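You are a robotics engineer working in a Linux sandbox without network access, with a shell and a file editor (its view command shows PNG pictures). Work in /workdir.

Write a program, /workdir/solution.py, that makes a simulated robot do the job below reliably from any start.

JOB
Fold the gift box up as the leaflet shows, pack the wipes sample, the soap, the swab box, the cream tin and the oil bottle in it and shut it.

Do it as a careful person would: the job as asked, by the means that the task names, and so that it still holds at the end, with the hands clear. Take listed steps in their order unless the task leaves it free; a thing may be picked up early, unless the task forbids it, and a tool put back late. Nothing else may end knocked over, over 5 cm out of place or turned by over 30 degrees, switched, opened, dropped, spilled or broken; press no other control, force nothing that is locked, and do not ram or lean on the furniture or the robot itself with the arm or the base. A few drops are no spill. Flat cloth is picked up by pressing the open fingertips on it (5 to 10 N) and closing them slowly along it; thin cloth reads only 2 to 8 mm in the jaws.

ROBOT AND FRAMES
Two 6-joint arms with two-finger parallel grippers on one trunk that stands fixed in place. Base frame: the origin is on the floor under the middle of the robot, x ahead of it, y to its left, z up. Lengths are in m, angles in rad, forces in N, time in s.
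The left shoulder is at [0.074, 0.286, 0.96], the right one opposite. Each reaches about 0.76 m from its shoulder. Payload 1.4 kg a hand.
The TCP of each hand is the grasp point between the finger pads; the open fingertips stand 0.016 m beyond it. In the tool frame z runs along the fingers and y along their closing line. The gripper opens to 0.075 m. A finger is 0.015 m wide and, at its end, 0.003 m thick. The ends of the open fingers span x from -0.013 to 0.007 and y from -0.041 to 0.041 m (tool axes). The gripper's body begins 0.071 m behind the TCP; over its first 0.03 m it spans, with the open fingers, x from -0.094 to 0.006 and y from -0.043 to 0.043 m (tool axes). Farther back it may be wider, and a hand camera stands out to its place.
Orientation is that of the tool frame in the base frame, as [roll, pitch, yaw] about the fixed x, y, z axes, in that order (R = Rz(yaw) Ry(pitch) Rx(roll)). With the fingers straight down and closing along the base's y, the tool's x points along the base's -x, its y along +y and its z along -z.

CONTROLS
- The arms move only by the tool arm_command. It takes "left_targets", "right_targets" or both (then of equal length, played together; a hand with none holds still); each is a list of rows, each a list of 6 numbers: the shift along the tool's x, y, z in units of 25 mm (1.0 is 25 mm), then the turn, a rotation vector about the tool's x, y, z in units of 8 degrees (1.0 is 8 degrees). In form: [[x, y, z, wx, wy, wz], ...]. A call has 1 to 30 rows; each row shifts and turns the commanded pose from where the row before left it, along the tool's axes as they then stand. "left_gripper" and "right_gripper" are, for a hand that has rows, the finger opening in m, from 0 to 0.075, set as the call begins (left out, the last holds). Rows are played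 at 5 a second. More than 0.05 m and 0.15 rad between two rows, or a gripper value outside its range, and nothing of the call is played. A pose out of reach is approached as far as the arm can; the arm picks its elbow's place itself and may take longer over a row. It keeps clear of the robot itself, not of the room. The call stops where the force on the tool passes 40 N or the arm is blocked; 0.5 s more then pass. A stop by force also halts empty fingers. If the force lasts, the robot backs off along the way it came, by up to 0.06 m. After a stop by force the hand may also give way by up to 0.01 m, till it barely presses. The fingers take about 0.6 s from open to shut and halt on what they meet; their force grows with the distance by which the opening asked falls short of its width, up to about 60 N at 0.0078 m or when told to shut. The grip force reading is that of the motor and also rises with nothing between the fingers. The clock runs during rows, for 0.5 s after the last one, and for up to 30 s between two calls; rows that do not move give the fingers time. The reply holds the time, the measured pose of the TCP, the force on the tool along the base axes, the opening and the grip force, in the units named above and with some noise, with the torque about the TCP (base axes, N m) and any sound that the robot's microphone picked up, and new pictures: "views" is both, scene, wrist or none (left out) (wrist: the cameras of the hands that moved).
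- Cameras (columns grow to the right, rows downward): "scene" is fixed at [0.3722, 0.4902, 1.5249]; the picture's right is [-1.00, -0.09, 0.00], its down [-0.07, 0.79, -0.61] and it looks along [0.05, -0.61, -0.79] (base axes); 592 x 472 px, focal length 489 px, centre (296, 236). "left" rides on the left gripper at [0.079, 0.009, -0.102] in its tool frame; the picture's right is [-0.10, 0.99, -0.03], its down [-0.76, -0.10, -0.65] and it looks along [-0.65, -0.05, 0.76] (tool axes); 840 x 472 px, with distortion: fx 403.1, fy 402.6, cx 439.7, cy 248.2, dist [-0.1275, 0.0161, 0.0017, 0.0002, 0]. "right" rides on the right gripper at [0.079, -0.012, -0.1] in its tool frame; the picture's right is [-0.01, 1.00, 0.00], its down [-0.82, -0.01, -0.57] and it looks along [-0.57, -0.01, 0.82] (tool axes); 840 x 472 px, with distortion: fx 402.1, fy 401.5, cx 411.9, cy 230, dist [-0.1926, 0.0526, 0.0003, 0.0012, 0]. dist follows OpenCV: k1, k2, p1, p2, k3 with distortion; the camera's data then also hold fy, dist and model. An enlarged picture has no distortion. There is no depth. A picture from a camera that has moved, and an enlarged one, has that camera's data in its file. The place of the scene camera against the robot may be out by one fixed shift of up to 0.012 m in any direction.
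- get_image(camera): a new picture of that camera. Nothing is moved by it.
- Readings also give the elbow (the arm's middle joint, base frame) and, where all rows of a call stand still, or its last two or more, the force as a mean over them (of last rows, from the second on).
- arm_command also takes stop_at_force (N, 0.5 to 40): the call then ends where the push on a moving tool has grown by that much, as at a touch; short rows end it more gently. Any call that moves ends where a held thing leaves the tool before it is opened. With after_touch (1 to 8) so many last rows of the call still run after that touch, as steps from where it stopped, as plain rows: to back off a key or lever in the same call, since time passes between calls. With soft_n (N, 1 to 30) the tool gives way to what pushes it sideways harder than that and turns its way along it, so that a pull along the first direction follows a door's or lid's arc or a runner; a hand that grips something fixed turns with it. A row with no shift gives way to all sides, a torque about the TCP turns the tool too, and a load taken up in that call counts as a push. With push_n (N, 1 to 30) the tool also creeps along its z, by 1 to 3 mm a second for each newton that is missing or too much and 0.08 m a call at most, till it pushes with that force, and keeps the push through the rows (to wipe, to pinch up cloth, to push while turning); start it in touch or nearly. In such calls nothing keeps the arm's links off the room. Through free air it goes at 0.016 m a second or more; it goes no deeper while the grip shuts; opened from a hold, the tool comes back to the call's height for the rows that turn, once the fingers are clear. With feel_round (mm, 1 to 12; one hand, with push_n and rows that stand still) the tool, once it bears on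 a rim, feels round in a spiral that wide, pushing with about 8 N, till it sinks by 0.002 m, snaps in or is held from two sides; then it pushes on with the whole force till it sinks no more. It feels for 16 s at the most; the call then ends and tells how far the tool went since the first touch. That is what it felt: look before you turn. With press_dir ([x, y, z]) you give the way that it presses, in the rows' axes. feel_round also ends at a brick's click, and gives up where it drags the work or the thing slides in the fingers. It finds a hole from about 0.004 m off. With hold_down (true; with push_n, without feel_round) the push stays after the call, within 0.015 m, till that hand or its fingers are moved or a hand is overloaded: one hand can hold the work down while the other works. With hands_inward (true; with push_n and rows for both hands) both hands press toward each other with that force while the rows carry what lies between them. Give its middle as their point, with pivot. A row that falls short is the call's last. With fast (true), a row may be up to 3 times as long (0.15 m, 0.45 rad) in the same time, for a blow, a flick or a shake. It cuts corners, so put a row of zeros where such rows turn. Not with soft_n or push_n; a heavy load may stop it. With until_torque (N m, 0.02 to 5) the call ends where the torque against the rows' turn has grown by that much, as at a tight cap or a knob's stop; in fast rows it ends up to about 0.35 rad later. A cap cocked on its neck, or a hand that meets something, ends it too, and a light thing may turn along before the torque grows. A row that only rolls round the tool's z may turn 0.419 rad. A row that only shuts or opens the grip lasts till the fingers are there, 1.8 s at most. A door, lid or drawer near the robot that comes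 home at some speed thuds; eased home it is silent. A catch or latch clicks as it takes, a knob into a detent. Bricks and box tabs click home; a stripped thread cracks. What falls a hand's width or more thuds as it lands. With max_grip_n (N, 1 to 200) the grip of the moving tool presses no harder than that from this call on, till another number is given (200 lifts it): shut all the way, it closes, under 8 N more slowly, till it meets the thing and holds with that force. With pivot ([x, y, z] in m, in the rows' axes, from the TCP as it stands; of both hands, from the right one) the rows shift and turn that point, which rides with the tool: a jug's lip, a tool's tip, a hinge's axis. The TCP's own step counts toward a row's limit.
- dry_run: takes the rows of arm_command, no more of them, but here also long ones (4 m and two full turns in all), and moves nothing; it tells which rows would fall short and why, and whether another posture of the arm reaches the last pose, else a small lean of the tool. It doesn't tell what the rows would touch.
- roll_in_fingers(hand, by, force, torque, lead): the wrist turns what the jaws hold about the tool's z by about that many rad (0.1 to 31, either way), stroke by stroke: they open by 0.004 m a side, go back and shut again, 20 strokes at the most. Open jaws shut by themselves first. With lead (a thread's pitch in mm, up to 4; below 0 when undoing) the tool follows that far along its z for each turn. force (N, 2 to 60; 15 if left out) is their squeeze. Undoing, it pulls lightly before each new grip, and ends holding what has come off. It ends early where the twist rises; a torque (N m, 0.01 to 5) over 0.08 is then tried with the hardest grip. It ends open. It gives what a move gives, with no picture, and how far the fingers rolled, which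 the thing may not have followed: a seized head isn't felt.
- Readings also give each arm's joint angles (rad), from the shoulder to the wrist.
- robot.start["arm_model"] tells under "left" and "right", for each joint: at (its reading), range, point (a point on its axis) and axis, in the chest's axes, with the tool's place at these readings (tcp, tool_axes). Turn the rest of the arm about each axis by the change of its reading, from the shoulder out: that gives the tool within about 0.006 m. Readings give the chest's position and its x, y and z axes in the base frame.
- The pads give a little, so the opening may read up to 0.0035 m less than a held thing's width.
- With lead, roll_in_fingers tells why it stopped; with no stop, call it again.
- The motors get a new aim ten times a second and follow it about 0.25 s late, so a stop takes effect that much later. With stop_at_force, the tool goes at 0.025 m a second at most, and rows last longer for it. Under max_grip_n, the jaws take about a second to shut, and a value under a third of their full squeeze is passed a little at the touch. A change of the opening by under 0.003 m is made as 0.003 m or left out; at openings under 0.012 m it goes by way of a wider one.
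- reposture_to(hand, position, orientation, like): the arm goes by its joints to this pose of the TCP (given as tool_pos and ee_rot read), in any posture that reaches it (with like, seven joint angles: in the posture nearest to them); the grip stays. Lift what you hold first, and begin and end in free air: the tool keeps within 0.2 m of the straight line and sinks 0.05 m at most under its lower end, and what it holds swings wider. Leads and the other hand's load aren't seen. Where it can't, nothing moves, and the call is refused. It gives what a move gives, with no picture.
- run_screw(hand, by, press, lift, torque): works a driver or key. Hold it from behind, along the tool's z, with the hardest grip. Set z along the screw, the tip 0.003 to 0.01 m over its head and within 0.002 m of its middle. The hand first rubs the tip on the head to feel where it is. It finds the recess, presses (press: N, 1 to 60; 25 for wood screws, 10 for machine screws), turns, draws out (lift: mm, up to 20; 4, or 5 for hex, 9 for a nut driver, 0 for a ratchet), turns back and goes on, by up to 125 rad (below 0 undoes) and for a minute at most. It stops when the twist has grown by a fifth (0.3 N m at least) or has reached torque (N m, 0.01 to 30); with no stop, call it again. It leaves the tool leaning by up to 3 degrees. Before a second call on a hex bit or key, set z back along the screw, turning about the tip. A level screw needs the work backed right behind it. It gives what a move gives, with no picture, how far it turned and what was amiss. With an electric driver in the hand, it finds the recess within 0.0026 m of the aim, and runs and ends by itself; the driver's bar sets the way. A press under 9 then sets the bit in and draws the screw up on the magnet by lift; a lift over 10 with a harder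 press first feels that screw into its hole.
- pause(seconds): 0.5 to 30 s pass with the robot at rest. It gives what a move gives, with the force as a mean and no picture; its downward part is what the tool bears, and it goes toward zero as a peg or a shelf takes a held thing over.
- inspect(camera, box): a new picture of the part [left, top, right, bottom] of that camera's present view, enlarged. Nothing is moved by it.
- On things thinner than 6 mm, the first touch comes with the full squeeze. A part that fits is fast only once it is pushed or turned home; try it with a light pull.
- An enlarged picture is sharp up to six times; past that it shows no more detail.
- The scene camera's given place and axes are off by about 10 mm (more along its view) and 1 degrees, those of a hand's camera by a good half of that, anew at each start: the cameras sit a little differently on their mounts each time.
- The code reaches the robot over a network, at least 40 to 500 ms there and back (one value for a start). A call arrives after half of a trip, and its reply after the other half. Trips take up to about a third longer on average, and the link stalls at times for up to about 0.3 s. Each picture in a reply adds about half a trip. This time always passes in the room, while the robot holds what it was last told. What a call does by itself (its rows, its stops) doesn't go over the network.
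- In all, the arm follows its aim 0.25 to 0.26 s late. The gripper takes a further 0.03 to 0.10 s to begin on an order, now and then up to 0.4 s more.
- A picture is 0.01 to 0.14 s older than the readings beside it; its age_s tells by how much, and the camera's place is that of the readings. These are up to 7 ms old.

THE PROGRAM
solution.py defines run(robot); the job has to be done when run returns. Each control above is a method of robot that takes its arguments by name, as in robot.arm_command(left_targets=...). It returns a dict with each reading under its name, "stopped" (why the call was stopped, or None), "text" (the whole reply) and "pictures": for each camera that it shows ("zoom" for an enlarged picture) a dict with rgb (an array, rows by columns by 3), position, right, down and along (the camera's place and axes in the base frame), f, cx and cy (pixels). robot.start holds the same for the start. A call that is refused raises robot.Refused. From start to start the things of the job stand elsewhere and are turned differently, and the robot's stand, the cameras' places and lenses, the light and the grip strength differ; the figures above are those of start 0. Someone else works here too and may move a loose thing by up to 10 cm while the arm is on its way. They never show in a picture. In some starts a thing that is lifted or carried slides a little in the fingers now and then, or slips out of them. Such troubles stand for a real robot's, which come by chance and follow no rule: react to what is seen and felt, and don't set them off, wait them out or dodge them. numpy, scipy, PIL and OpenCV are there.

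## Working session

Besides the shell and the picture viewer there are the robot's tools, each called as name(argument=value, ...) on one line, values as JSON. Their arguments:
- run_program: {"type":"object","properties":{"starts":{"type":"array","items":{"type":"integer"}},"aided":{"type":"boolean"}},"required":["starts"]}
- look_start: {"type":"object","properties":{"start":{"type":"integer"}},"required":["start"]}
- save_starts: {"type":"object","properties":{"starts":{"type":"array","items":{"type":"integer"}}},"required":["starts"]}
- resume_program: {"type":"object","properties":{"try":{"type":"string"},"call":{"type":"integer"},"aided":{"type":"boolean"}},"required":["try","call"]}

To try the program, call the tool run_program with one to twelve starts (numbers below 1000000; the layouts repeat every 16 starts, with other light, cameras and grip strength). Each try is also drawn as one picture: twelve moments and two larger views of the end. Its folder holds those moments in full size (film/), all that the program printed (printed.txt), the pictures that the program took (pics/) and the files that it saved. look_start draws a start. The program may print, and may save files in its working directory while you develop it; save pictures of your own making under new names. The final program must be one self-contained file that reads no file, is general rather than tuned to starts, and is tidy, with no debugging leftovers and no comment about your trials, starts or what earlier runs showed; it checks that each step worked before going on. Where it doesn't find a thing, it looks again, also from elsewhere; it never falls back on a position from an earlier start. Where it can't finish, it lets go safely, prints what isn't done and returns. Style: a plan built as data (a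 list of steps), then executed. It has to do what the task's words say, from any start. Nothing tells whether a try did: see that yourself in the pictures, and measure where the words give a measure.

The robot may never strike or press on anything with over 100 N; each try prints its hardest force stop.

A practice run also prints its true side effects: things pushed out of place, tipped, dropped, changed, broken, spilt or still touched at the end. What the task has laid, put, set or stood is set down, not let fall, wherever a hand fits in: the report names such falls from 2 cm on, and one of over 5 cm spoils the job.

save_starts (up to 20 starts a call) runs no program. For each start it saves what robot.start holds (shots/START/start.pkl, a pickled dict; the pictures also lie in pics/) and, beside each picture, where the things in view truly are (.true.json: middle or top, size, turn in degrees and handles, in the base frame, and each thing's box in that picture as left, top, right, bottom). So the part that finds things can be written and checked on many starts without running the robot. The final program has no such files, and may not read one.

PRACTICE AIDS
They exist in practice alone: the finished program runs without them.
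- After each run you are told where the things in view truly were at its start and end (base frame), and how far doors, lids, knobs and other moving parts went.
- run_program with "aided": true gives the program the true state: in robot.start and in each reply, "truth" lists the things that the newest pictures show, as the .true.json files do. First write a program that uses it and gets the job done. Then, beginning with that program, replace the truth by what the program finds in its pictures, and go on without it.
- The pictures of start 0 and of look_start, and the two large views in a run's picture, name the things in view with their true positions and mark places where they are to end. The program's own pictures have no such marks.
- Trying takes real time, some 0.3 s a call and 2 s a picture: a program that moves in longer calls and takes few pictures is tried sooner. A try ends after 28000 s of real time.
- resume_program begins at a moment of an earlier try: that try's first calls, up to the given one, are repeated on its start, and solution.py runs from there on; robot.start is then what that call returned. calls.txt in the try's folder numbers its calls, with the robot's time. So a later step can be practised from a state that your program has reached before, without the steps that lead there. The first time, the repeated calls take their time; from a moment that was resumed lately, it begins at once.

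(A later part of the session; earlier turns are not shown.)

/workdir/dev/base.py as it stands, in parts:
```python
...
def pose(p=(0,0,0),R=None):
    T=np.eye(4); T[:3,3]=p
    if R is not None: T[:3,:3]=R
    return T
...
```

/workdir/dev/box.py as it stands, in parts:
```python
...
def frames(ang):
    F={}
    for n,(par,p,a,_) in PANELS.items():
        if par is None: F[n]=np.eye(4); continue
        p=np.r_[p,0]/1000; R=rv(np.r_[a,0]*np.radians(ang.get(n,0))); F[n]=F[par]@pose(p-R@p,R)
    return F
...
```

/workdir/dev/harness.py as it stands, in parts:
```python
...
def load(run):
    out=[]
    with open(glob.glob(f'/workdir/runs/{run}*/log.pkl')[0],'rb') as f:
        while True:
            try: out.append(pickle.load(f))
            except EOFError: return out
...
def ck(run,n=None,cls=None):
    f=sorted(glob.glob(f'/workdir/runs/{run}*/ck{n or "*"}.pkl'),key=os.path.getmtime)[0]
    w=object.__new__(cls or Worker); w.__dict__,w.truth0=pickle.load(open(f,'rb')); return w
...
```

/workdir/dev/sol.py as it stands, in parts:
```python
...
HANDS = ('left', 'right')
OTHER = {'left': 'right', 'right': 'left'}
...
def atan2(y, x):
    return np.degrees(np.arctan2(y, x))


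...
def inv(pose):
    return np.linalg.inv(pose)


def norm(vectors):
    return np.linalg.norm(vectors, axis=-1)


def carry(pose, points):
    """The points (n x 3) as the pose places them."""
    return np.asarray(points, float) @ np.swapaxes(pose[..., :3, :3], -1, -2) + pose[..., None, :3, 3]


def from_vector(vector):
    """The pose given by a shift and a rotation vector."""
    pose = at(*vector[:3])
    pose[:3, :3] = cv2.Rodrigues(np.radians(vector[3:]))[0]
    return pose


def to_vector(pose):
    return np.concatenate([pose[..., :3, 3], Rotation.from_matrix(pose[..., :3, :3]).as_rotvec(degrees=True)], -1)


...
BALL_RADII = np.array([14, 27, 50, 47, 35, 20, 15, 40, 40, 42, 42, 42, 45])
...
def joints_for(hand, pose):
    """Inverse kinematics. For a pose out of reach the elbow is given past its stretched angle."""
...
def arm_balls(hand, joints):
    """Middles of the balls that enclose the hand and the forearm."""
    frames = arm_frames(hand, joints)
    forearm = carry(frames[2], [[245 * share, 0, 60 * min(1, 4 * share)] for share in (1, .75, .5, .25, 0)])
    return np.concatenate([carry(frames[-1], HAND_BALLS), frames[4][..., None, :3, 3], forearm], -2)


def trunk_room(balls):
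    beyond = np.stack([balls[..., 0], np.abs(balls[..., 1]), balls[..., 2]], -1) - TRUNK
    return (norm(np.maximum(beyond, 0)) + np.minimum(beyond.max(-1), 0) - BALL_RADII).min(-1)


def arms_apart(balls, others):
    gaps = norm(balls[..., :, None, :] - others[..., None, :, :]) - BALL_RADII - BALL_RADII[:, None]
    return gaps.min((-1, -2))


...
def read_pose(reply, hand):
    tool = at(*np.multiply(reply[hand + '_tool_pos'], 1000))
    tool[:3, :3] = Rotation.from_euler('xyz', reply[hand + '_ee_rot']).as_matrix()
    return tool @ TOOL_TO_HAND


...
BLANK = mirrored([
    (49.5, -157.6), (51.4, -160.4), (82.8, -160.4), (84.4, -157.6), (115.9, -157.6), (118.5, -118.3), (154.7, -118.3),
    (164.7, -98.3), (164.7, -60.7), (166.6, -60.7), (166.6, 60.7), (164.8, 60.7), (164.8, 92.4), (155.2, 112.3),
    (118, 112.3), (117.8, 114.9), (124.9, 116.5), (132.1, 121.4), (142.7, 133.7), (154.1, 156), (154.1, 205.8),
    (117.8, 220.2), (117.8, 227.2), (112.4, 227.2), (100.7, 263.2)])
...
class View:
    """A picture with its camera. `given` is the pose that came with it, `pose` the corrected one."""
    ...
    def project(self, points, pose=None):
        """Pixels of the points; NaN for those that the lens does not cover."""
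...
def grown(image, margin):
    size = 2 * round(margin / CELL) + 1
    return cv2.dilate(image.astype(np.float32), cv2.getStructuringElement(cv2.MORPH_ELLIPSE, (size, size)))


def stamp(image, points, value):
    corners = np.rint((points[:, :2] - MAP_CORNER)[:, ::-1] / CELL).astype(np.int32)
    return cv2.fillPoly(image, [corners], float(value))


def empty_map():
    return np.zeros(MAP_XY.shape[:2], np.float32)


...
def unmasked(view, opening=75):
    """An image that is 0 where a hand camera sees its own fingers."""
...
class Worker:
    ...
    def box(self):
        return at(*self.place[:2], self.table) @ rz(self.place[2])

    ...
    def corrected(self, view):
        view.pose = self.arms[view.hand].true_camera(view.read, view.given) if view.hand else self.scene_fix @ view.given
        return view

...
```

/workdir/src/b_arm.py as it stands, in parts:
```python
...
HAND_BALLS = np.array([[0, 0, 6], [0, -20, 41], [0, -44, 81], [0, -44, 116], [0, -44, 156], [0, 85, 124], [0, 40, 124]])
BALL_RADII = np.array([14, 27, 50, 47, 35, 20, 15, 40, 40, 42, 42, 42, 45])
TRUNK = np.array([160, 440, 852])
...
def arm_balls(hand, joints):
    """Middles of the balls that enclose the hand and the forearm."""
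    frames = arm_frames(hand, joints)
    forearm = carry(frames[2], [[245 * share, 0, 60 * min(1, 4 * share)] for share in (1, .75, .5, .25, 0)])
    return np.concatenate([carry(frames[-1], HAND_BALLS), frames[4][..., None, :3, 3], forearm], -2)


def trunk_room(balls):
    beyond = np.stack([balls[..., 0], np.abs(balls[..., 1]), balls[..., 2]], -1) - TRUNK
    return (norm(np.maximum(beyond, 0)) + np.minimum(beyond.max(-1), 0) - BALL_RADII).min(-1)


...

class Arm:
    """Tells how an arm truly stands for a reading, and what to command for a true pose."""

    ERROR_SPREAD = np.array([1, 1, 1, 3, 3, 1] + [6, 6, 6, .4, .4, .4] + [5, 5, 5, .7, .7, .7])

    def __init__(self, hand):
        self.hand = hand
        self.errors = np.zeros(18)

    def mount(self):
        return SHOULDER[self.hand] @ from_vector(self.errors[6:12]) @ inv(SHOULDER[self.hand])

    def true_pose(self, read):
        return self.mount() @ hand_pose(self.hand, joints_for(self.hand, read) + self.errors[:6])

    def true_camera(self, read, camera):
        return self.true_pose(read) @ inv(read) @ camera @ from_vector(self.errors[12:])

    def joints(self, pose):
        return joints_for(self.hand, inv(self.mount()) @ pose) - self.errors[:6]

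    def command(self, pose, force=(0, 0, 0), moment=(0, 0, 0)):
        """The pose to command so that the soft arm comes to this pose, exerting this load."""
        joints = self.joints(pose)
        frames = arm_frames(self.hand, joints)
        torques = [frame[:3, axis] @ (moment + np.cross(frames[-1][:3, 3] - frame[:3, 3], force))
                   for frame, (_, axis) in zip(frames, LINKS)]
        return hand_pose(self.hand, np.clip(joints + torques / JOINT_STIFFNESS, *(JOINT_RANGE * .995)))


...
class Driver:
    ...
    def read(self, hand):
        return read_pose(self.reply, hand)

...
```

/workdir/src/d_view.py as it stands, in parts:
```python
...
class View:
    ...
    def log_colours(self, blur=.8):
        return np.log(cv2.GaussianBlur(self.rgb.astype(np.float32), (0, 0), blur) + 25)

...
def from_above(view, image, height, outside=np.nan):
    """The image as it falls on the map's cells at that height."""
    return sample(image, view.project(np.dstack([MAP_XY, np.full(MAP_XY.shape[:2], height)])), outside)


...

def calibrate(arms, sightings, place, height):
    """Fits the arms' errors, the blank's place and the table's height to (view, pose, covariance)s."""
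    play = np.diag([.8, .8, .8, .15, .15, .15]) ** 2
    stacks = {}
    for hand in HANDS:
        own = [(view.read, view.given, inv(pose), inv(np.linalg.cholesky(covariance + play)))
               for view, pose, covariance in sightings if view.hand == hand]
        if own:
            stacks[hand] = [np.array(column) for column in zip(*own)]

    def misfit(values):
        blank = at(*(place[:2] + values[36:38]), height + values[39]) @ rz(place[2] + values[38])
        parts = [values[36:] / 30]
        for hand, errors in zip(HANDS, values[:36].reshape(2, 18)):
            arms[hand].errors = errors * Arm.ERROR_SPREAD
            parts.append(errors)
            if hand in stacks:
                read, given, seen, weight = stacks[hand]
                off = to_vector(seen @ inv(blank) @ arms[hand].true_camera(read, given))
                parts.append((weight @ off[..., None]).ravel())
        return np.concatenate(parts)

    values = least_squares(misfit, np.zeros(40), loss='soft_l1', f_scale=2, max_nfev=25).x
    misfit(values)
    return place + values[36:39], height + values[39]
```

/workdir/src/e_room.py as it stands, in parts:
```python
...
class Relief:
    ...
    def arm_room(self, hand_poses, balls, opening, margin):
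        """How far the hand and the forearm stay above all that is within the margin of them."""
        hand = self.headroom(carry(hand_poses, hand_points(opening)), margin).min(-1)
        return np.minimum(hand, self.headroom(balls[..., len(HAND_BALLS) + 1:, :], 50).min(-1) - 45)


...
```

run_program(starts=[11,9,4,5], aided=true)

```text
start 11: the program ran to its end; ended at 91 s after 43 calls; force stops 0; side effects: none; picture: runs/031_start11/film.png
truly, at the start (base frame, m): gift box middle [0.465, 0.118, 0.733], turned 4.0 degrees; wipes sample middle [0.37, -0.156, 0.742], turned -147.0 degrees; gift box inside top [0.465, 0.12, 0.734], turned 4.0 degrees; soap middle [0.539, -0.197, 0.741], turned 61.0 degrees; swab box middle [0.269, -0.135, 0.74], turned -178.0 degrees; cream tin middle [0.5, -0.087, 0.74], turned 157.0 degrees; oil bottle middle [0.271, 0.061, 0.74], turned -46.0 degrees; gift box left side middle [0.322, 0.107, 0.733], turned to -0.0 degrees (shut 90.0, open 0.0); gift box left front ear middle [0.329, 0.018, 0.733], turned to -0.0 degrees (shut 90.0, open 0.0); gift box left back ear middle [0.315, 0.193, 0.733], turned to 0.0 degrees (shut 90.0, open 0.0); gift box front wall middle [0.472, 0.031, 0.733], turned to -0.1 degrees (shut 90.0, open 0.0); gift box back wall middle [0.459, 0.204, 0.733], turned to -0.0 degrees (shut 90.0, open 0.0); gift box wall top middle [0.474, 0.006, 0.733], turned to 0.0 degrees (shut 90.0, open 0.0); gift box left lid wing middle [0.319, 0.278, 0.733], turned to 0.0 degrees (shut 90.0, open 0.0); gift box inner wall middle [0.476, -0.02, 0.733], turned to 0.0 degrees (shut 90.0, open 0.0); gift box lid middle [0.452, 0.286, 0.733], turned to 0.1 degrees (shut 90.0, open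 0.0)
truly, at the end (base frame, m): gift box middle [0.465, 0.118, 0.733], turned 4.0 degrees; wipes sample middle [0.37, -0.156, 0.742], turned -147.0 degrees; gift box inside top [0.465, 0.12, 0.734], turned 4.0 degrees; swab box middle [0.269, -0.135, 0.74], turned -178.0 degrees; cream tin middle [0.5, -0.087, 0.74], turned 157.0 degrees; oil bottle middle [0.271, 0.061, 0.74], turned -46.0 degrees; tub nozzle middle [0.412, 0.508, 0.744], turned -115.0 degrees; gift box left lid wing middle [0.319, 0.278, 0.733], turned to 0.0 degrees (shut 90.0, open 0.0); gift box lid flap middle [0.446, 0.363, 0.733], turned to -0.0 degrees (shut 90.0, open 0.0); gift box lid middle [0.452, 0.286, 0.733], turned to 0.1 degrees (shut 90.0, open 0.0)
truly, parts that move: gift box left side turns from 90 (shut) to 0 (open) degrees: -0 at the start, -0 to -0 on the way, -0 at the end; gift box left front ear turns from 90 (shut) to 0 (open) degrees: -0 at the start, -0 to -0 on the way, -0 at the end; gift box left back ear turns from 90 (shut) to 0 (open) degrees: 0 at the start, 0 to 0 on the way, 0 at the end; gift box front wall turns from 90 (shut) to 0 (open) degrees: -0.1 at the start, -0.1 to -0.1 on the way, -0.1 at the end; gift box back wall turns from 90 (shut) to 0 (open) degrees: -0 at the start, -0 to -0 on the way, -0 at the end; gift box wall top turns from 90 (shut) to 0 (open) degrees: 0 at the start, 0 to 0 on the way, 0 at the end; gift box left lid wing turns from 90 (shut) to 0 (open) degrees: 0 at the start, 0 to 0 on the way, 0 at the end; gift box inner wall turns from 90 (shut) to 0 (open) degrees: 0 at the start, 0 to 0 on the way, 0 at the end

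start 9: the program crashed; ended at 69 s after 27 calls; force stops 0; side effects: none; picture: runs/031_start9/film.png
truly, at the start (base frame, m): gift box middle [0.232, 0.374, 0.739], turned 117.0 degrees; wipes sample middle [0.474, 0.247, 0.748], turned 104.0 degrees; gift box inside top [0.23, 0.373, 0.741], turned 117.0 degrees; soap middle [0.296, -0.032, 0.747], turned -51.0 degrees; swab box middle [0.433, 0.181, 0.746], turned 135.0 degrees; cream tin middle [0.188, 0.14, 0.746], turned -153.0 degrees; oil bottle middle [0.333, 0.145, 0.746], turned 121.0 degrees; gift box front wall middle [0.309, 0.413, 0.739], turned to -0.1 degrees (shut 90.0, open 0.0); gift box wall top middle [0.332, 0.425, 0.739], turned to 0.0 degrees (shut 90.0, open 0.0); gift box inner wall middle [0.355, 0.436, 0.739], turned to 0.0 degrees (shut 90.0, open 0.0); gift box right front ear middle [0.247, 0.543, 0.739], turned to -0.0 degrees (shut 90.0, open 0.0); gift box left front ear middle [0.377, 0.286, 0.739], turned to -0.0 degrees (shut 90.0, open 0.0); gift box right side middle [0.167, 0.502, 0.739], turned to -0.0 degrees (shut 90.0, open 0.0); gift box back wall middle [0.154, 0.335, 0.739], turned to -0.0 degrees (shut 90.0, open 0.0); gift box left side middle [0.297, 0.245, 0.739], turned to -0.0 degrees (shut 90.0, open 0.0); gift box left back ear middle [0.22, 0.206, 0.739], turned to 0.0 degrees (shut 90.0, open 0.0)
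truly, at the end (base frame, m): gift box middle [0.232, 0.374, 0.739], turned 117.0 degrees; wipes sample middle [0.474, 0.247, 0.748], turned 104.0 degrees; gift box inside top [0.23, 0.373, 0.741], turned 117.0 degrees; soap middle [0.296, -0.032, 0.747], turned -51.0 degrees; swab box middle [0.433, 0.181, 0.746], turned 135.0 degrees; cream tin middle [0.188, 0.14, 0.746], turned -153.0 degrees; oil bottle middle [0.333, 0.145, 0.746], turned 121.0 degrees; gift box left lid wing middle [0.14, 0.177, 0.739], turned to 0.0 degrees (shut 90.0, open 0.0); gift box left back ear middle [0.22, 0.206, 0.739], turned to 0.0 degrees (shut 90.0, open 0.0); gift box lid middle [0.082, 0.298, 0.739], turned to 0.1 degrees (shut 90.0, open 0.0); gift box back wall middle [0.154, 0.335, 0.739], turned to -0.0 degrees (shut 90.0, open 0.0); gift box left side middle [0.297, 0.245, 0.739], turned to -0.0 degrees (shut 90.0, open 0.0); gift box left front ear middle [0.377, 0.286, 0.739], turned to -0.0 degrees (shut 90.0, open 0.0); gift box front wall middle [0.309, 0.413, 0.739], turned to -0.1 degrees (shut 90.0, open 0.0); gift box wall top middle [0.332, 0.425, 0.739], turned to 0.0 degrees (shut 90.0, open 0.0); gift box right side middle [0.167, 0.502, 0.739], turned to -0.0 degrees (shut 90.0, open 0.0)
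truly, parts that move: gift box front wall turns from 90 (shut) to 0 (open) degrees: -0.1 at the start, -0.1 to -0.1 on the way, -0.1 at the end; gift box wall top turns from 90 (shut) to 0 (open) degrees: 0 at the start, 0 to 0 on the way, 0 at the end; gift box inner wall turns from 90 (shut) to 0 (open) degrees: 0 at the start, 0 to 0 on the way, 0 at the end; gift box right front ear turns from 90 (shut) to 0 (open) degrees: -0 at the start, -0 to -0 on the way, -0 at the end; gift box left front ear turns from 90 (shut) to 0 (open) degrees: -0 at the start, -0 to -0 on the way, -0 at the end; gift box right side turns from 90 (shut) to 0 (open) degrees: -0 at the start, -0 to -0 on the way, -0 at the end; gift box back wall turns from 90 (shut) to 0 (open) degrees: -0 at the start, -0 to -0 on the way, -0 at the end; gift box left side turns from 90 (shut) to 0 (open) degrees: -0 at the start, -0 to -0 on the way, -0 at the end
Traceback (most recent call last):
  File "solution.py", line 4, in run
    t0=time.time(); w=Worker(Tap(robot)); w.survey(); save(w)
                                          ~~~~~~~~^^
  File "/workdir/dev/sol.py", line 658, in survey
    self.sight_blank(hand, 8, sightings, views)
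    ~~~~~~~~~~~~~~~~^^^^^^^^^^^^^^^^^^^^^^^^^^^
  File "/workdir/dev/sol.py", line 644, in sight_blank
    self.travel(hand, goal, settle=2)
    ~~~~~~~~~~~^^^^^^^^^^^^^^^^^^^^^^
  File "/workdir/dev/sol.py", line 605, in travel
    self.driver.play({hand: rows + rows[-1:] * settle}, {hand: opening}, max_grip_n=200)
    ~~~~~~~~~~~~~~~~^^^^^^^^^^^^^^^^^^^^^^^^^^^^^^^^^^^^^^^^^^^^^^^^^^^^^^^^^^^^^^^^^^^^
  File "/workdir/dev/sol.py", line 245, in play
    raise Mishap(f"a move ended early ({self.reply['stopped'] or short[0]})")
sol.Mishap: a move ended early (left hand out of reach, approached as far as the arm can: row 2 (row 2: the arm would meet the robot's body; short by 0.006 m and 0.07 rad))

start 4: the program crashed; ended at 55 s after 26 calls; force stops 0; side effects: none; picture: runs/031_start4/film.png
truly, at the start (base frame, m): gift box middle [0.336, 0.264, 0.732], turned 76.0 degrees; wipes sample middle [0.553, 0.061, 0.742], turned 102.0 degrees; gift box inside top [0.334, 0.265, 0.734], turned 76.0 degrees; soap middle [0.461, 0.046, 0.741], turned -104.0 degrees; swab box middle [0.346, 0.05, 0.74], turned 135.0 degrees; cream tin middle [0.505, -0.052, 0.74], turned -154.0 degrees; oil bottle middle [0.393, -0.085, 0.74], turned 21.0 degrees; gift box back wall middle [0.252, 0.286, 0.732], turned to -0.0 degrees (shut 90.0, open 0.0); gift box lid middle [0.173, 0.306, 0.732], turned to 0.1 degrees (shut 90.0, open 0.0); gift box front wall middle [0.42, 0.243, 0.732], turned to -0.1 degrees (shut 90.0, open 0.0); gift box left side middle [0.301, 0.125, 0.732], turned to -0.0 degrees (shut 90.0, open 0.0); gift box left back ear middle [0.217, 0.146, 0.732], turned to 0.0 degrees (shut 90.0, open 0.0); gift box wall top middle [0.445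, 0.237, 0.732], turned to 0.0 degrees (shut 90.0, open 0.0); gift box right side middle [0.371, 0.404, 0.732], turned to -0.0 degrees (shut 90.0, open 0.0); gift box right back ear middle [0.288, 0.425, 0.732], turned to 0.0 degrees (shut 90.0, open 0.0); gift box left lid wing middle [0.137, 0.177, 0.732], turned to 0.0 degrees (shut 90.0, open 0.0)
truly, at the end (base frame, m): gift box middle [0.336, 0.264, 0.732], turned 76.0 degrees; wipes sample middle [0.553, 0.061, 0.742], turned 102.0 degrees; gift box inside top [0.334, 0.265, 0.734], turned 76.0 degrees; soap middle [0.461, 0.046, 0.741], turned -104.0 degrees; swab box middle [0.346, 0.05, 0.74], turned 135.0 degrees; cream tin middle [0.505, -0.052, 0.74], turned -154.0 degrees; oil bottle middle [0.393, -0.085, 0.74], turned 21.0 degrees; tub nozzle middle [0.153, 0.579, 0.744], turned -30.0 degrees; gift box right lid wing middle [0.203, 0.436, 0.732], turned to 0.0 degrees (shut 90.0, open 0.0); tub nozzle middle [0.243, 0.618, 0.744], turned -109.0 degrees; gift box left lid wing middle [0.137, 0.177, 0.732], turned to 0.0 degrees (shut 90.0, open 0.0); gift box right back ear middle [0.288, 0.425, 0.732], turned to 0.0 degrees (shut 90.0, open 0.0); wipes roll middle [0.172, 0.727, 0.772], turned -38.0 degrees; gift box left back ear middle [0.217, 0.146, 0.732], turned to 0.0 degrees (shut 90.0, open 0.0); gift box lid middle [0.173, 0.306, 0.732], turned to 0.1 degrees (shut 90.0, open 0.0); gift box right side middle [0.371, 0.404, 0.732], turned to -0.0 degrees (shut 90.0, open 0.0)
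truly, parts that move: gift box back wall turns from 90 (shut) to 0 (open) degrees: -0 at the start, -0 to -0 on the way, -0 at the end; gift box lid turns from 90 (shut) to 0 (open) degrees: 0.1 at the start, 0.1 to 0.1 on the way, 0.1 at the end; gift box front wall turns from 90 (shut) to 0 (open) degrees: -0.1 at the start, -0.1 to -0.1 on the way, -0.1 at the end; gift box left side turns from 90 (shut) to 0 (open) degrees: -0 at the start, -0 to -0 on the way, -0 at the end; gift box left back ear turns from 90 (shut) to 0 (open) degrees: 0 at the start, 0 to 0 on the way, 0 at the end; gift box wall top turns from 90 (shut) to 0 (open) degrees: 0 at the start, 0 to 0 on the way, 0 at the end; gift box right side turns from 90 (shut) to 0 (open) degrees: -0 at the start, -0 to -0 on the way, -0 at the end; gift box right back ear turns from 90 (shut) to 0 (open) degrees: 0 at the start, 0 to 0 on the way, 0 at the end
Traceback (most recent call last):
  File "solution.py", line 4, in run
    t0=time.time(); w=Worker(Tap(robot)); w.survey(); save(w)
                                          ~~~~~~~~^^
  File "/workdir/dev/sol.py", line 658, in survey
    self.sight_blank(hand, 8, sightings, views)
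    ~~~~~~~~~~~~~~~~^^^^^^^^^^^^^^^^^^^^^^^^^^^
  File "/workdir/dev/sol.py", line 644, in sight_blank
    self.travel(hand, goal, settle=2)
    ~~~~~~~~~~~^^^^^^^^^^^^^^^^^^^^^^
  File "/workdir/dev/sol.py", line 605, in travel
    self.driver.play({hand: rows + rows[-1:] * settle}, {hand: opening}, max_grip_n=200)
    ~~~~~~~~~~~~~~~~^^^^^^^^^^^^^^^^^^^^^^^^^^^^^^^^^^^^^^^^^^^^^^^^^^^^^^^^^^^^^^^^^^^^
  File "/workdir/dev/sol.py", line 245, in play
    raise Mishap(f"a move ended early ({self.reply['stopped'] or short[0]})")
sol.Mishap: a move ended early (right hand out of reach, approached as far as the arm can: row 3 (row 3: the arm would meet the robot's body; short by 0.005 m and 0.017 rad))

start 5: the program ran to its end; ended at 81 s after 39 calls; force stops 0; side effects: none; picture: runs/031_start5/film.png
truly, at the start (base frame, m): gift box middle [0.394, 0.336, 0.741], turned -9.0 degrees; wipes sample middle [0.413, -0.049, 0.75], turned -55.0 degrees; gift box inside top [0.394, 0.337, 0.742], turned -9.0 degrees; soap middle [0.509, -0.054, 0.749], turned -83.0 degrees; swab box middle [0.396, 0.087, 0.748], turned 14.0 degrees; cream tin middle [0.468, -0.131, 0.748], turned 13.0 degrees; oil bottle middle [0.253, -0.049, 0.748], turned 116.0 degrees; gift box wall top middle [0.376, 0.225, 0.741], turned to 0.0 degrees (shut 90.0, open 0.0); gift box inner wall middle [0.372, 0.2, 0.741], turned to 0.0 degrees (shut 90.0, open 0.0); gift box front wall middle [0.38, 0.25, 0.741], turned to -0.1 degrees (shut 90.0, open 0.0); gift box left front ear middle [0.237, 0.27, 0.741], turned to -0.0 degrees (shut 90.0, open 0.0); gift box left side middle [0.251, 0.358, 0.741], turned to -0.0 degrees (shut 90.0, open 0.0); gift box right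 front ear middle [0.522, 0.225, 0.741], turned to -0.0 degrees (shut 90.0, open 0.0); gift box back wall middle [0.407, 0.421, 0.741], turned to -0.0 degrees (shut 90.0, open 0.0); gift box right side middle [0.536, 0.313, 0.741], turned to -0.0 degrees (shut 90.0, open 0.0); gift box left back ear middle [0.265, 0.443, 0.741], turned to 0.0 degrees (shut 90.0, open 0.0)
truly, at the end (base frame, m): gift box middle [0.394, 0.336, 0.741], turned -9.0 degrees; wipes sample middle [0.413, -0.049, 0.75], turned -55.0 degrees; gift box inside top [0.394, 0.337, 0.742], turned -9.0 degrees; soap middle [0.509, -0.054, 0.749], turned -83.0 degrees; swab box middle [0.396, 0.087, 0.748], turned 14.0 degrees; cream tin middle [0.468, -0.131, 0.748], turned 13.0 degrees; oil bottle middle [0.253, -0.049, 0.748], turned 116.0 degrees; gift box left back ear middle [0.265, 0.443, 0.741], turned to 0.0 degrees (shut 90.0, open 0.0); gift box left lid wing middle [0.288, 0.526, 0.741], turned to 0.0 degrees (shut 90.0, open 0.0); tub nozzle middle [0.28, 0.604, 0.752], turned -126.0 degrees; gift box left side middle [0.251, 0.358, 0.741], turned to -0.0 degrees (shut 90.0, open 0.0); gift box lid middle [0.42, 0.502, 0.741], turned to 0.1 degrees (shut 90.0, open 0.0); gift box back wall middle [0.407, 0.421, 0.741], turned to -0.0 degrees (shut 90.0, open 0.0); gift box left front ear middle [0.237, 0.27, 0.741], turned to -0.0 degrees (shut 90.0, open 0.0); gift box lid flap middle [0.432, 0.578, 0.741], turned to -0.0 degrees (shut 90.0, open 0.0); wipes roll middle [0.331, 0.765, 0.781], turned -58.0 degrees
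truly, parts that move: gift box wall top turns from 90 (shut) to 0 (open) degrees: 0 at the start, 0 to 0 on the way, 0 at the end; gift box inner wall turns from 90 (shut) to 0 (open) degrees: 0 at the start, 0 to 0 on the way, 0 at the end; gift box front wall turns from 90 (shut) to 0 (open) degrees: -0.1 at the start, -0.1 to -0.1 on the way, -0.1 at the end; gift box left front ear turns from 90 (shut) to 0 (open) degrees: -0 at the start, -0 to -0 on the way, -0 at the end; gift box left side turns from 90 (shut) to 0 (open) degrees: -0 at the start, -0 to -0 on the way, -0 at the end; gift box right front ear turns from 90 (shut) to 0 (open) degrees: -0 at the start, -0 to -0 on the way, -0 at the end; gift box back wall turns from 90 (shut) to 0 (open) degrees: -0 at the start, -0 to -0 on the way, -0 at the end; gift box right side turns from 90 (shut) to 0 (open) degrees: -0 at the start, -0 to -0 on the way, -0 at the end
```

```bash
/workdir/dev/o 4
```

```text
== 031_start11
ck 43 t 91.0
[472.4 119.4 4.8] 732.8 box [465 118 733] 4 16 real 8017 81 7
[0.3 -0.3 0.2 -0.3 0.3 -0.5 1.9 -0.4 1.3 0.2 -0.1 0. 1. -1.4 11.9 0.3 0.2 -0.2]
[0.3 0.1 -1. -0.9 -0.4 0.8 -1.9 0.4 -1.3 -0.7 -0.5 0. 2.4 2.4 -5.7 -0.2 -0.5 -0.1]
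== 031_start4
== 031_start5
ck 39 t 80.6
[381.6 339.3 -8.1] 739.9 box [394 336 741] -9 16 real 8017 75 7
[1.1 -0.1 1.6 1.2 -2.2 2.8 0.6 0.6 -0.7 -0.2 -0.7 0.2 10.4 1.8 2.9 -0.4 -0.4 0.3]
[-0.9 1.1 0.2 3.3 2.1 1.7 -0.6 -0.5 0.7 -0.5 -0.3 -0.1 0.9 2.3 -4.7 -0.7 0. 1.]
== 031_start9
sed: can't read 031_start4/out.txt: No such file or directory
sed: can't read 031_start9/out.txt: No such file or directory
```

```bash
cd /workdir && cat > /tmp/t.py <<'E'
import sys; sys.path.insert(0,'/workdir/dev')
from harness import *
for run,h in (('031_start9','left'),('031_start4','right')):
    r=load(run)[-1]['r']; q={k:joints_for(k,read_pose(r,k)) for k in HANDS}; B=arm_balls(h,q[h]); print(q); print(np.c_[B,BALL_RADII].round().astype(int).tolist(), trunk_room(B),arms_apart(B,arm_balls(OTHER[h],q[OTHER[h]])))
ims=[cv2.resize(cv2.imread(sorted(glob.glob(f'runs/031_start{n}/film/*'))[-1]),None,fx=1,fy=1) for n in (9,4)]
cv2.imwrite('/tmp/a.png',np.hstack(ims+[cv2.imread('shots/17/pics/000_scene.png')]))
E
python /tmp/t.py
```

```text
{'left': array([-104.9,  -10.6,   38.8,   81.6,   26.6,   31.1]), 'right': array([-59.5,   4.9,   5.3,  79.9,  -0.1,   0.2])}
[[129, 173, 961, 14], [98, 155, 980, 27], [63, 134, 1002, 50], [45, 128, 1031, 47], [25, 120, 1065, 35], [123, 202, 1103, 20], [94, 175, 1081, 15], [11, 116, 1087, 40], [5, 92, 1157, 40], [19, 144, 1186, 42], [32, 196, 1215, 42], [46, 248, 1243, 42], [67, 328, 1219, 45]] 94.98526851483871 355.3256058956471
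{'left': array([60.1,  4.6,  5.4, 80.1, -0.3,  0.1]), 'right': array([ 96.9,  19. , -12.9,  67.1, -23.6, 112.4])}
[[40, 145, 1007, 14], [45, 127, 1043, 27], [52, 106, 1084, 50], [39, 95, 1114, 47], [24, 83, 1149, 35], [-80, 140, 1090, 20], [-39, 123, 1101, 15], [15, 74, 1172, 40], [17, 53, 1243, 40], [25, -7, 1250, 42], [32, -68, 1256, 42], [39, -128, 1263, 42], [47, -195, 1210, 45]] 140.9276082639517 175.49576049971768Traceback (most recent call last):
  File "/tmp/t.py", line 6, in <module>
    cv2.imwrite('/tmp/a.png',np.hstack(ims+[cv2.imread('shots/17/pics/000_scene.png')]))
                             ~~~~~~~~~^^^^^^^^^^^^^^^^^^^^^^^^^^^^^^^^^^^^^^^^^^^^^^^^^
    return _nx.concatenate(arrs, 1, dtype=dtype, casting=casting)
           ~~~~~~~~~~~~~~~^^^^^^^^^^^^^^^^^^^^^^^^^^^^^^^^^^^^^^^
ValueError: all the input array dimensions except for the concatenation axis must match exactly, but along dimension 0, the array at index 0 has size 400 and the array at index 2 has size 472
```

View /tmp/a.png

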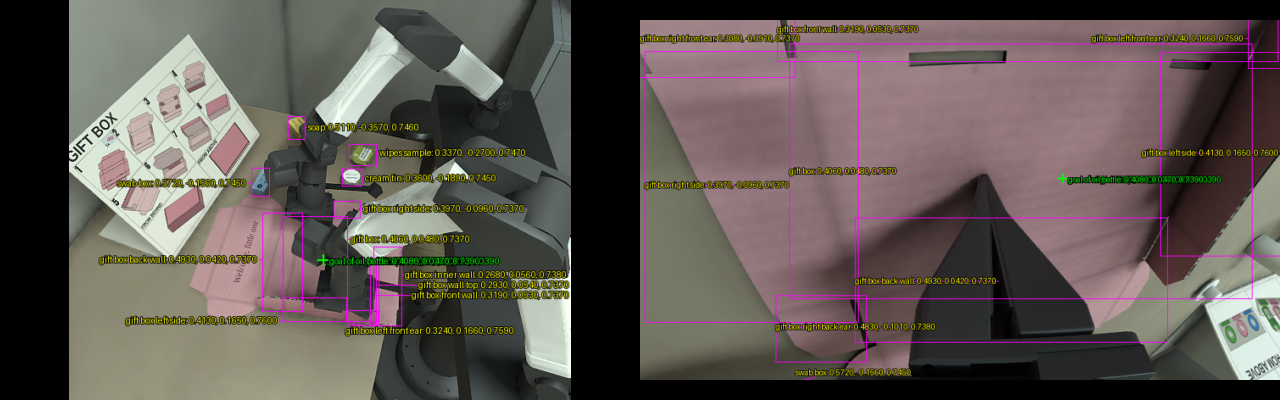

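```bash
cd /workdir && python - <<'E'
import re
f='src/b_arm.py'; s=open(f).read()
s=s.replace("BALL_RADII = np.array([14, 27, 50, 47, 35, 20, 15, 40, 40, 42, 42, 42, 45])","BALL_RADII = np.array([14, 27, 50, 47, 35, 20, 15, 40] + [40, 42, 42, 42] + [45, 45, 45, 55])\nOF_HAND, OF_FOREARM, OF_UPPER_ARM = slice(0, 8), slice(8, 12), slice(12, 16)")
s=s.replace('''    """Middles of the balls that enclose the hand and the forearm."""''','''    """Middles of the balls that enclose the hand, the forearm and the upper arm."""''')
s=s.replace("for share in (1, .75, .5, .25, 0)])\n    return np.concatenate([carry(frames[-1], HAND_BALLS), frames[4][..., None, :3, 3], forearm], -2)","for share in (1, .75, .5, .25)])\n    upper_arm = carry(frames[1], [[0, 0, z] for z in (264, 176, 88, 0)])\n    return np.concatenate([carry(frames[-1], HAND_BALLS), frames[4][..., None, :3, 3], forearm, upper_arm], -2)")
a=s.index('def trunk_room'); b=s.index('class Arm:')
s=s[:a]+'''def arms_apart(balls, others, own=slice(None), theirs=slice(None)):
    gaps = norm(balls[..., own, None, :] - others[..., None, theirs, :]) - BALL_RADII[own, None] - BALL_RADII[theirs]
    return gaps.min((-1, -2))


def trunk_room(balls):
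    """The least gap between the hand and the trunk, the mast behind the shoulders or its own arm."""
    hand = balls[..., OF_HAND, :]
    beyond = np.stack([hand[..., 0], np.abs(hand[..., 1]), hand[..., 2]], -1) - TRUNK
    to_trunk = norm(np.maximum(beyond, 0)) + np.minimum(beyond.max(-1), 0)
    gaps = np.minimum(to_trunk, hand[..., 0] - 10) - BALL_RADII[OF_HAND]
    return np.minimum(gaps.min(-1), arms_apart(balls, balls, OF_HAND, OF_UPPER_ARM))


'''+s[b:]
open(f,'w').write(s)
f='src/e_room.py'; s=open(f).read(); s=s.replace("balls[..., len(HAND_BALLS) + 1:, :]","balls[..., OF_FOREARM, :]"); open(f,'w').write(s)
E
dev/build; cat > /tmp/t.py <<'E'
import sys; sys.path.insert(0,'/workdir/dev')
from harness import *
rows=[]
for run in ('031_start11','031_start5'):
    w=ck(run); ims=[cv2.resize(v.rgb[...,::-1],(336,189),interpolation=cv2.INTER_AREA) for v in w.views[1:16]]
    rows+=[np.hstack(ims[i:i+5]) for i in (0,5,10)]
    for h in HANDS:
        E=np.array([to_vector(inv(w.box@p@inv(v.given)@v.read)@w.corrected(v).pose@inv(v.given)@v.read) for v,p,c in w.sightings if v.hand==h]); print(h,np.round(np.sqrt((E**2).mean(0)),2).tolist(),[round(v.read[2,3]-w.table) for v,p,c in w.sightings if v.hand==h])
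cv2.imwrite('/tmp/a.png',np.vstack(rows))
E
python /tmp/t.py
```

```text
left [1.91, 0.67, 1.39, 0.18, 0.38, 0.2] [197, 272, 225, 280, 214, 260, 267, 251]
right [2.06, 0.66, 1.2, 0.11, 0.18, 0.2] [278, 238, 238, 231, 162, 267, 282, 250]
left [3.15, 1.25, 1.58, 0.26, 0.59, 0.25] [219, 220, 263, 228, 217, 190, 228, 202]
right [1.31, 0.65, 0.82, 0.12, 0.14, 0.07] [301, 301, 301, 301, 301, 301, 226, 230]
```

View /tmp/a.png

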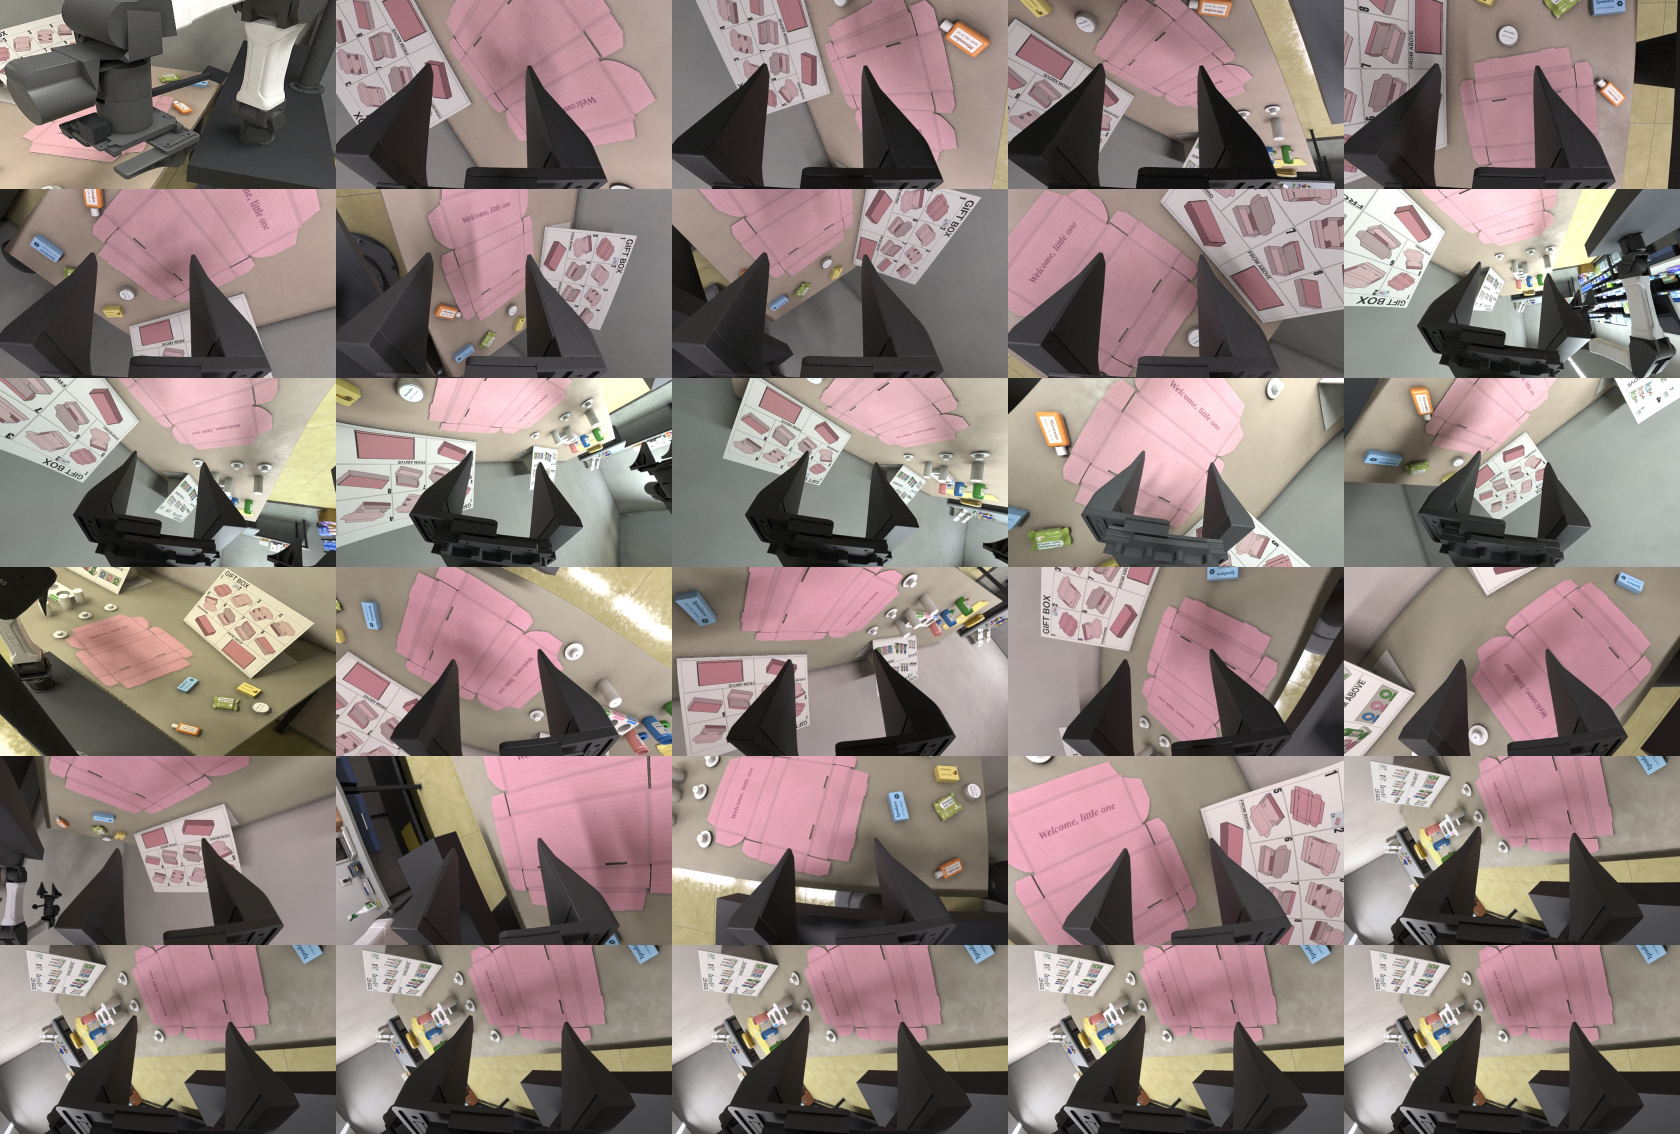

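```bash
cd /workdir && cat > /tmp/t.py <<'E'
import sys; sys.path.insert(0,'/workdir/dev')
from harness import *
ims=[];M=[]
for n in [*range(16),16,17,20,25,29,32,41,57]:
    s=pickle.load(open(f'/workdir/shots/{n}/start.pkl','rb'))
    for h in HANDS:
        v=View(s['pictures'][h],h,read_pose(s,h)); X=inv(v.read)@v.given; M.append([*X[:3,3],atan2(-X[1,2],-X[2,2]),v.focal[0],*v.rgb.shape[:2]])
        if n in (0,1,5,11):
          for sx in (-1,1):
            u=v.project(np.array([sx*38.7,0,0]),X); A=np.array([[3.,0,100-3*u[0]],[0,3,100-3*u[1]]]); im=cv2.warpAffine(v.rgb[...,::-1],A,(200,330),flags=cv2.INTER_CUBIC); im=(255*(im/255)**.6).astype(np.uint8)
            for p in v.project(np.array([[sx*x,y,z] for x in(37.5,40) for y,z in ((6,0),(-6,0),(6,20))]),X): cv2.circle(im,tuple((A@[*p,1]).astype(int)),2,(0,255,0),-1)
            ims.append(im)
print(np.percentile(M,[0,10,25,50,75,90,100],axis=0))
cv2.imwrite('/tmp/a.png',np.vstack([np.hstack(ims[:8]),np.hstack(ims[8:])]))
E
python /tmp/t.py
```

```text
[[-14.7  74.  114.   32.6 327.2 472.  840. ]
 [-12.4  77.1 114.5  33.5 362.  472.  840. ]
 [ -8.8  79.2 115.9  35.  379.8 472.  840. ]
 [ -0.3  82.8 117.1  37.4 397.4 472.  840. ]
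 [ 10.3  85.  119.   39.9 422.3 472.  840. ]
 [ 12.4  86.5 119.9  41.2 451.1 472.  840. ]
 [ 13.8  88.6 120.4  42.4 475.6 472.  840. ]]
```

View /tmp/a.png

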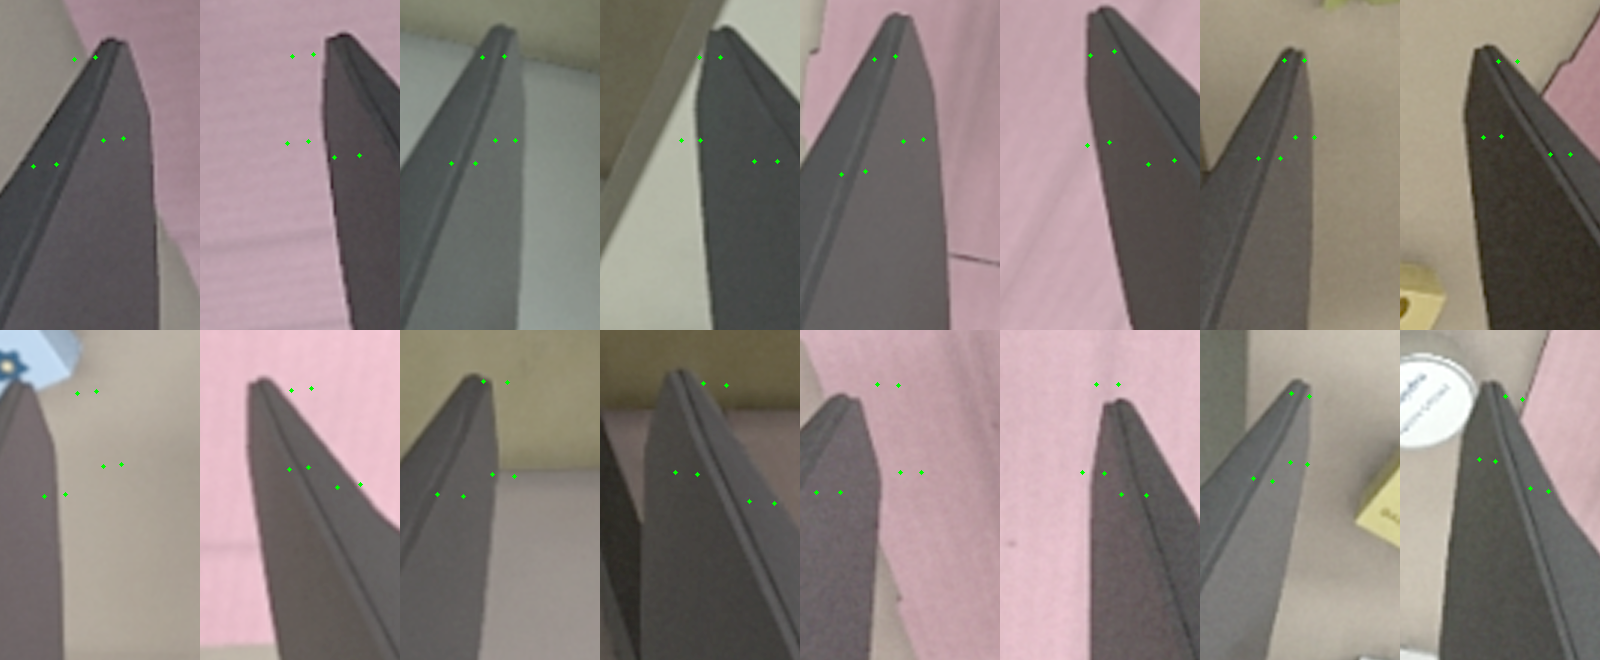

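```bash
cd /workdir && python - <<'E'
f='src/d_view.py'; s=open(f).read()
s=s.replace('''def calibrate(arms, sightings, place, height):
    """Fits the arms' errors, the blank's place and the table's height to (view, pose, covariance)s."""''','''OPEN_TIPS = np.array([[-38.7, 6, 0], [38.7, 6, 0]])


def find_fingertips(views):
    """The pixels of the two open fingertips in these pictures of one hand camera; NaN where unclear."""
    tips = np.full((2, 2), np.nan)
    for i, (u, v) in enumerate(views[0].project(OPEN_TIPS, inv(views[0].read) @ views[0].given).astype(int)):
        patches = [view.rgb[v - 40:v + 60, u - 60:u + 60].mean(2) for view in views]
        patch = cv2.GaussianBlur(np.median([patch / patch.mean() for patch in patches], 0), (0, 0), .7)
        level, _ = cv2.threshold(np.uint8(patch / patch.max() * 255), 0, 1, cv2.THRESH_OTSU)
        _, labels = cv2.connectedComponents(np.uint8(patch / patch.max() * 255 <= level))
        if labels[-1].any():
            rows, columns = np.nonzero(labels == np.bincount(labels[-1][labels[-1] > 0]).argmax())
            top = rows < rows.min() + 4
            if rows.min() > 2 and 12 < top.sum() < 50:
                tips[i] = u - 60 + columns[top].mean(), v - 40 + rows.min() - .5
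    return tips


def calibrate(arms, sightings, place, height):
    """Fits the arms' errors, the blank's place and the table's height to (view, pose, covariance)s."""''')
s=s.replace('''    stacks = {}
''','''    stacks, tips = {}, {}
''').replace('''for column in zip(*own)]
''','''for column in zip(*own)]
            views = [view for view, _, _ in sightings if view.hand == hand]
            tips[hand] = views[0], find_fingertips(views)
''').replace('''off[..., None]).ravel())
''','''off[..., None]).ravel())
                view, pixels = tips[hand]
                camera = inv(view.read) @ view.given @ from_vector(arms[hand].errors[12:])
                parts.append(np.nan_to_num(view.project(OPEN_TIPS, camera) - pixels).ravel())
''')
open(f,'w').write(s)
E
dev/build; cat > /tmp/t.py <<'E'
import sys; sys.path.insert(0,'/workdir/dev')
from harness import *
rows=[]
for run in ('031_start11','031_start5'):
    w=ck(run); 
    for h in HANDS:
        V=[v for v in w.views if v.hand==h]; X=inv(V[0].read)@V[0].given; t=find_fingertips(V); print(h,(t-V[0].project(OPEN_TIPS,X)).ravel(),(t-V[0].project(OPEN_TIPS,X@from_vector(w.arms[h].errors[12:]))).ravel())
    w.place,w.table=calibrate(w.arms,w.sightings,w.place,w.table); print(w.place,w.table,*[w.arms[h].errors for h in HANDS],sep='\n')
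    blank=stamp(empty_map(),carry(w.box,np.c_[BLANK,0*BLANK[:,0]]),1); ring=(grown(blank,45)-grown(blank,15))>0
    S=[]
    for v in w.views[2:]:
        w.corrected(v); c=v.log_colours(1.5); c[unmasked(v)==0]=np.nan; c=from_above(v,c,w.table); S.append(c-np.nanmedian(c[ring],0))
    S=np.array(S); med=np.nanmedian(S,0); L=S.mean(-1); ch=norm(S-L[...,None]); seen=~np.isnan(L)
    vote=((ch<.05)&(L>-.45)&(L<.22)).sum(0)/np.maximum(seen.sum(0),1)
    l=med.mean(-1,keepdims=True); f=lambda a:cv2.resize(np.uint8(np.clip(np.nan_to_num(a),0,255))[::-1,::-1,::-1],None,fx=1.8,fy=1.8,interpolation=0)
    rows.append(np.hstack([f(150*np.exp(med)),f(128+(med-l)*1200),f(np.dstack([vote]*3)*255)]))
cv2.imwrite('/tmp/a.png',np.vstack(rows))
E
python /tmp/t.py 2>&1 | grep -v -i warn
```

```text
  S=np.array(S); med=np.nanmedian(S,0); L=S.mean(-1); ch=norm(S-L[...,None]); seen=~np.isnan(L)
left [-16.4   3.5   2.4   5.4] [ 2.5  5.1 -0.3  5.6]
right [-0.3 -6.2 -6.7 -6.5] [-1.3 -1.4 -1.1 -0.7]
[472.2 119.4   4.8]
733.2873025264461
[ 0.4 -0.2 -0.  -0.1  0.3 -0.3  2.1 -0.5  1.3  0.2 -0.   0.1  0.6 -2.9 11.2  0.2  0.3 -0.3]
[ 0.2  0.1 -1.  -0.9 -0.4  0.7 -2.1  0.5 -1.3 -0.7 -0.6  0.   2.9  2.9 -5.9 -0.2 -0.5 -0.1]
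left [-23.6  -3.4 -13.6  -3.3] [2.5 3.6 9.7 5.8]
right [ -9.   -2.4 -13.4  -5.5] [-8.   6.5 -5.   8.1]
[383.  337.3  -8.8]
738.0789894945523
[ 0.5  0.1  1.2  1.5 -2.2  3.9 -0.5  2.5 -0.9 -0.2 -0.6  0.1  6.8  0.1  5.7 -0.4  0.3 -0.5]
[-0.7  1.   0.2  3.6  2.   2.9  0.5 -2.4  1.  -0.6 -0.7 -0.1  2.8  0.1 -2.4 -0.6  0.1  0.9]
```

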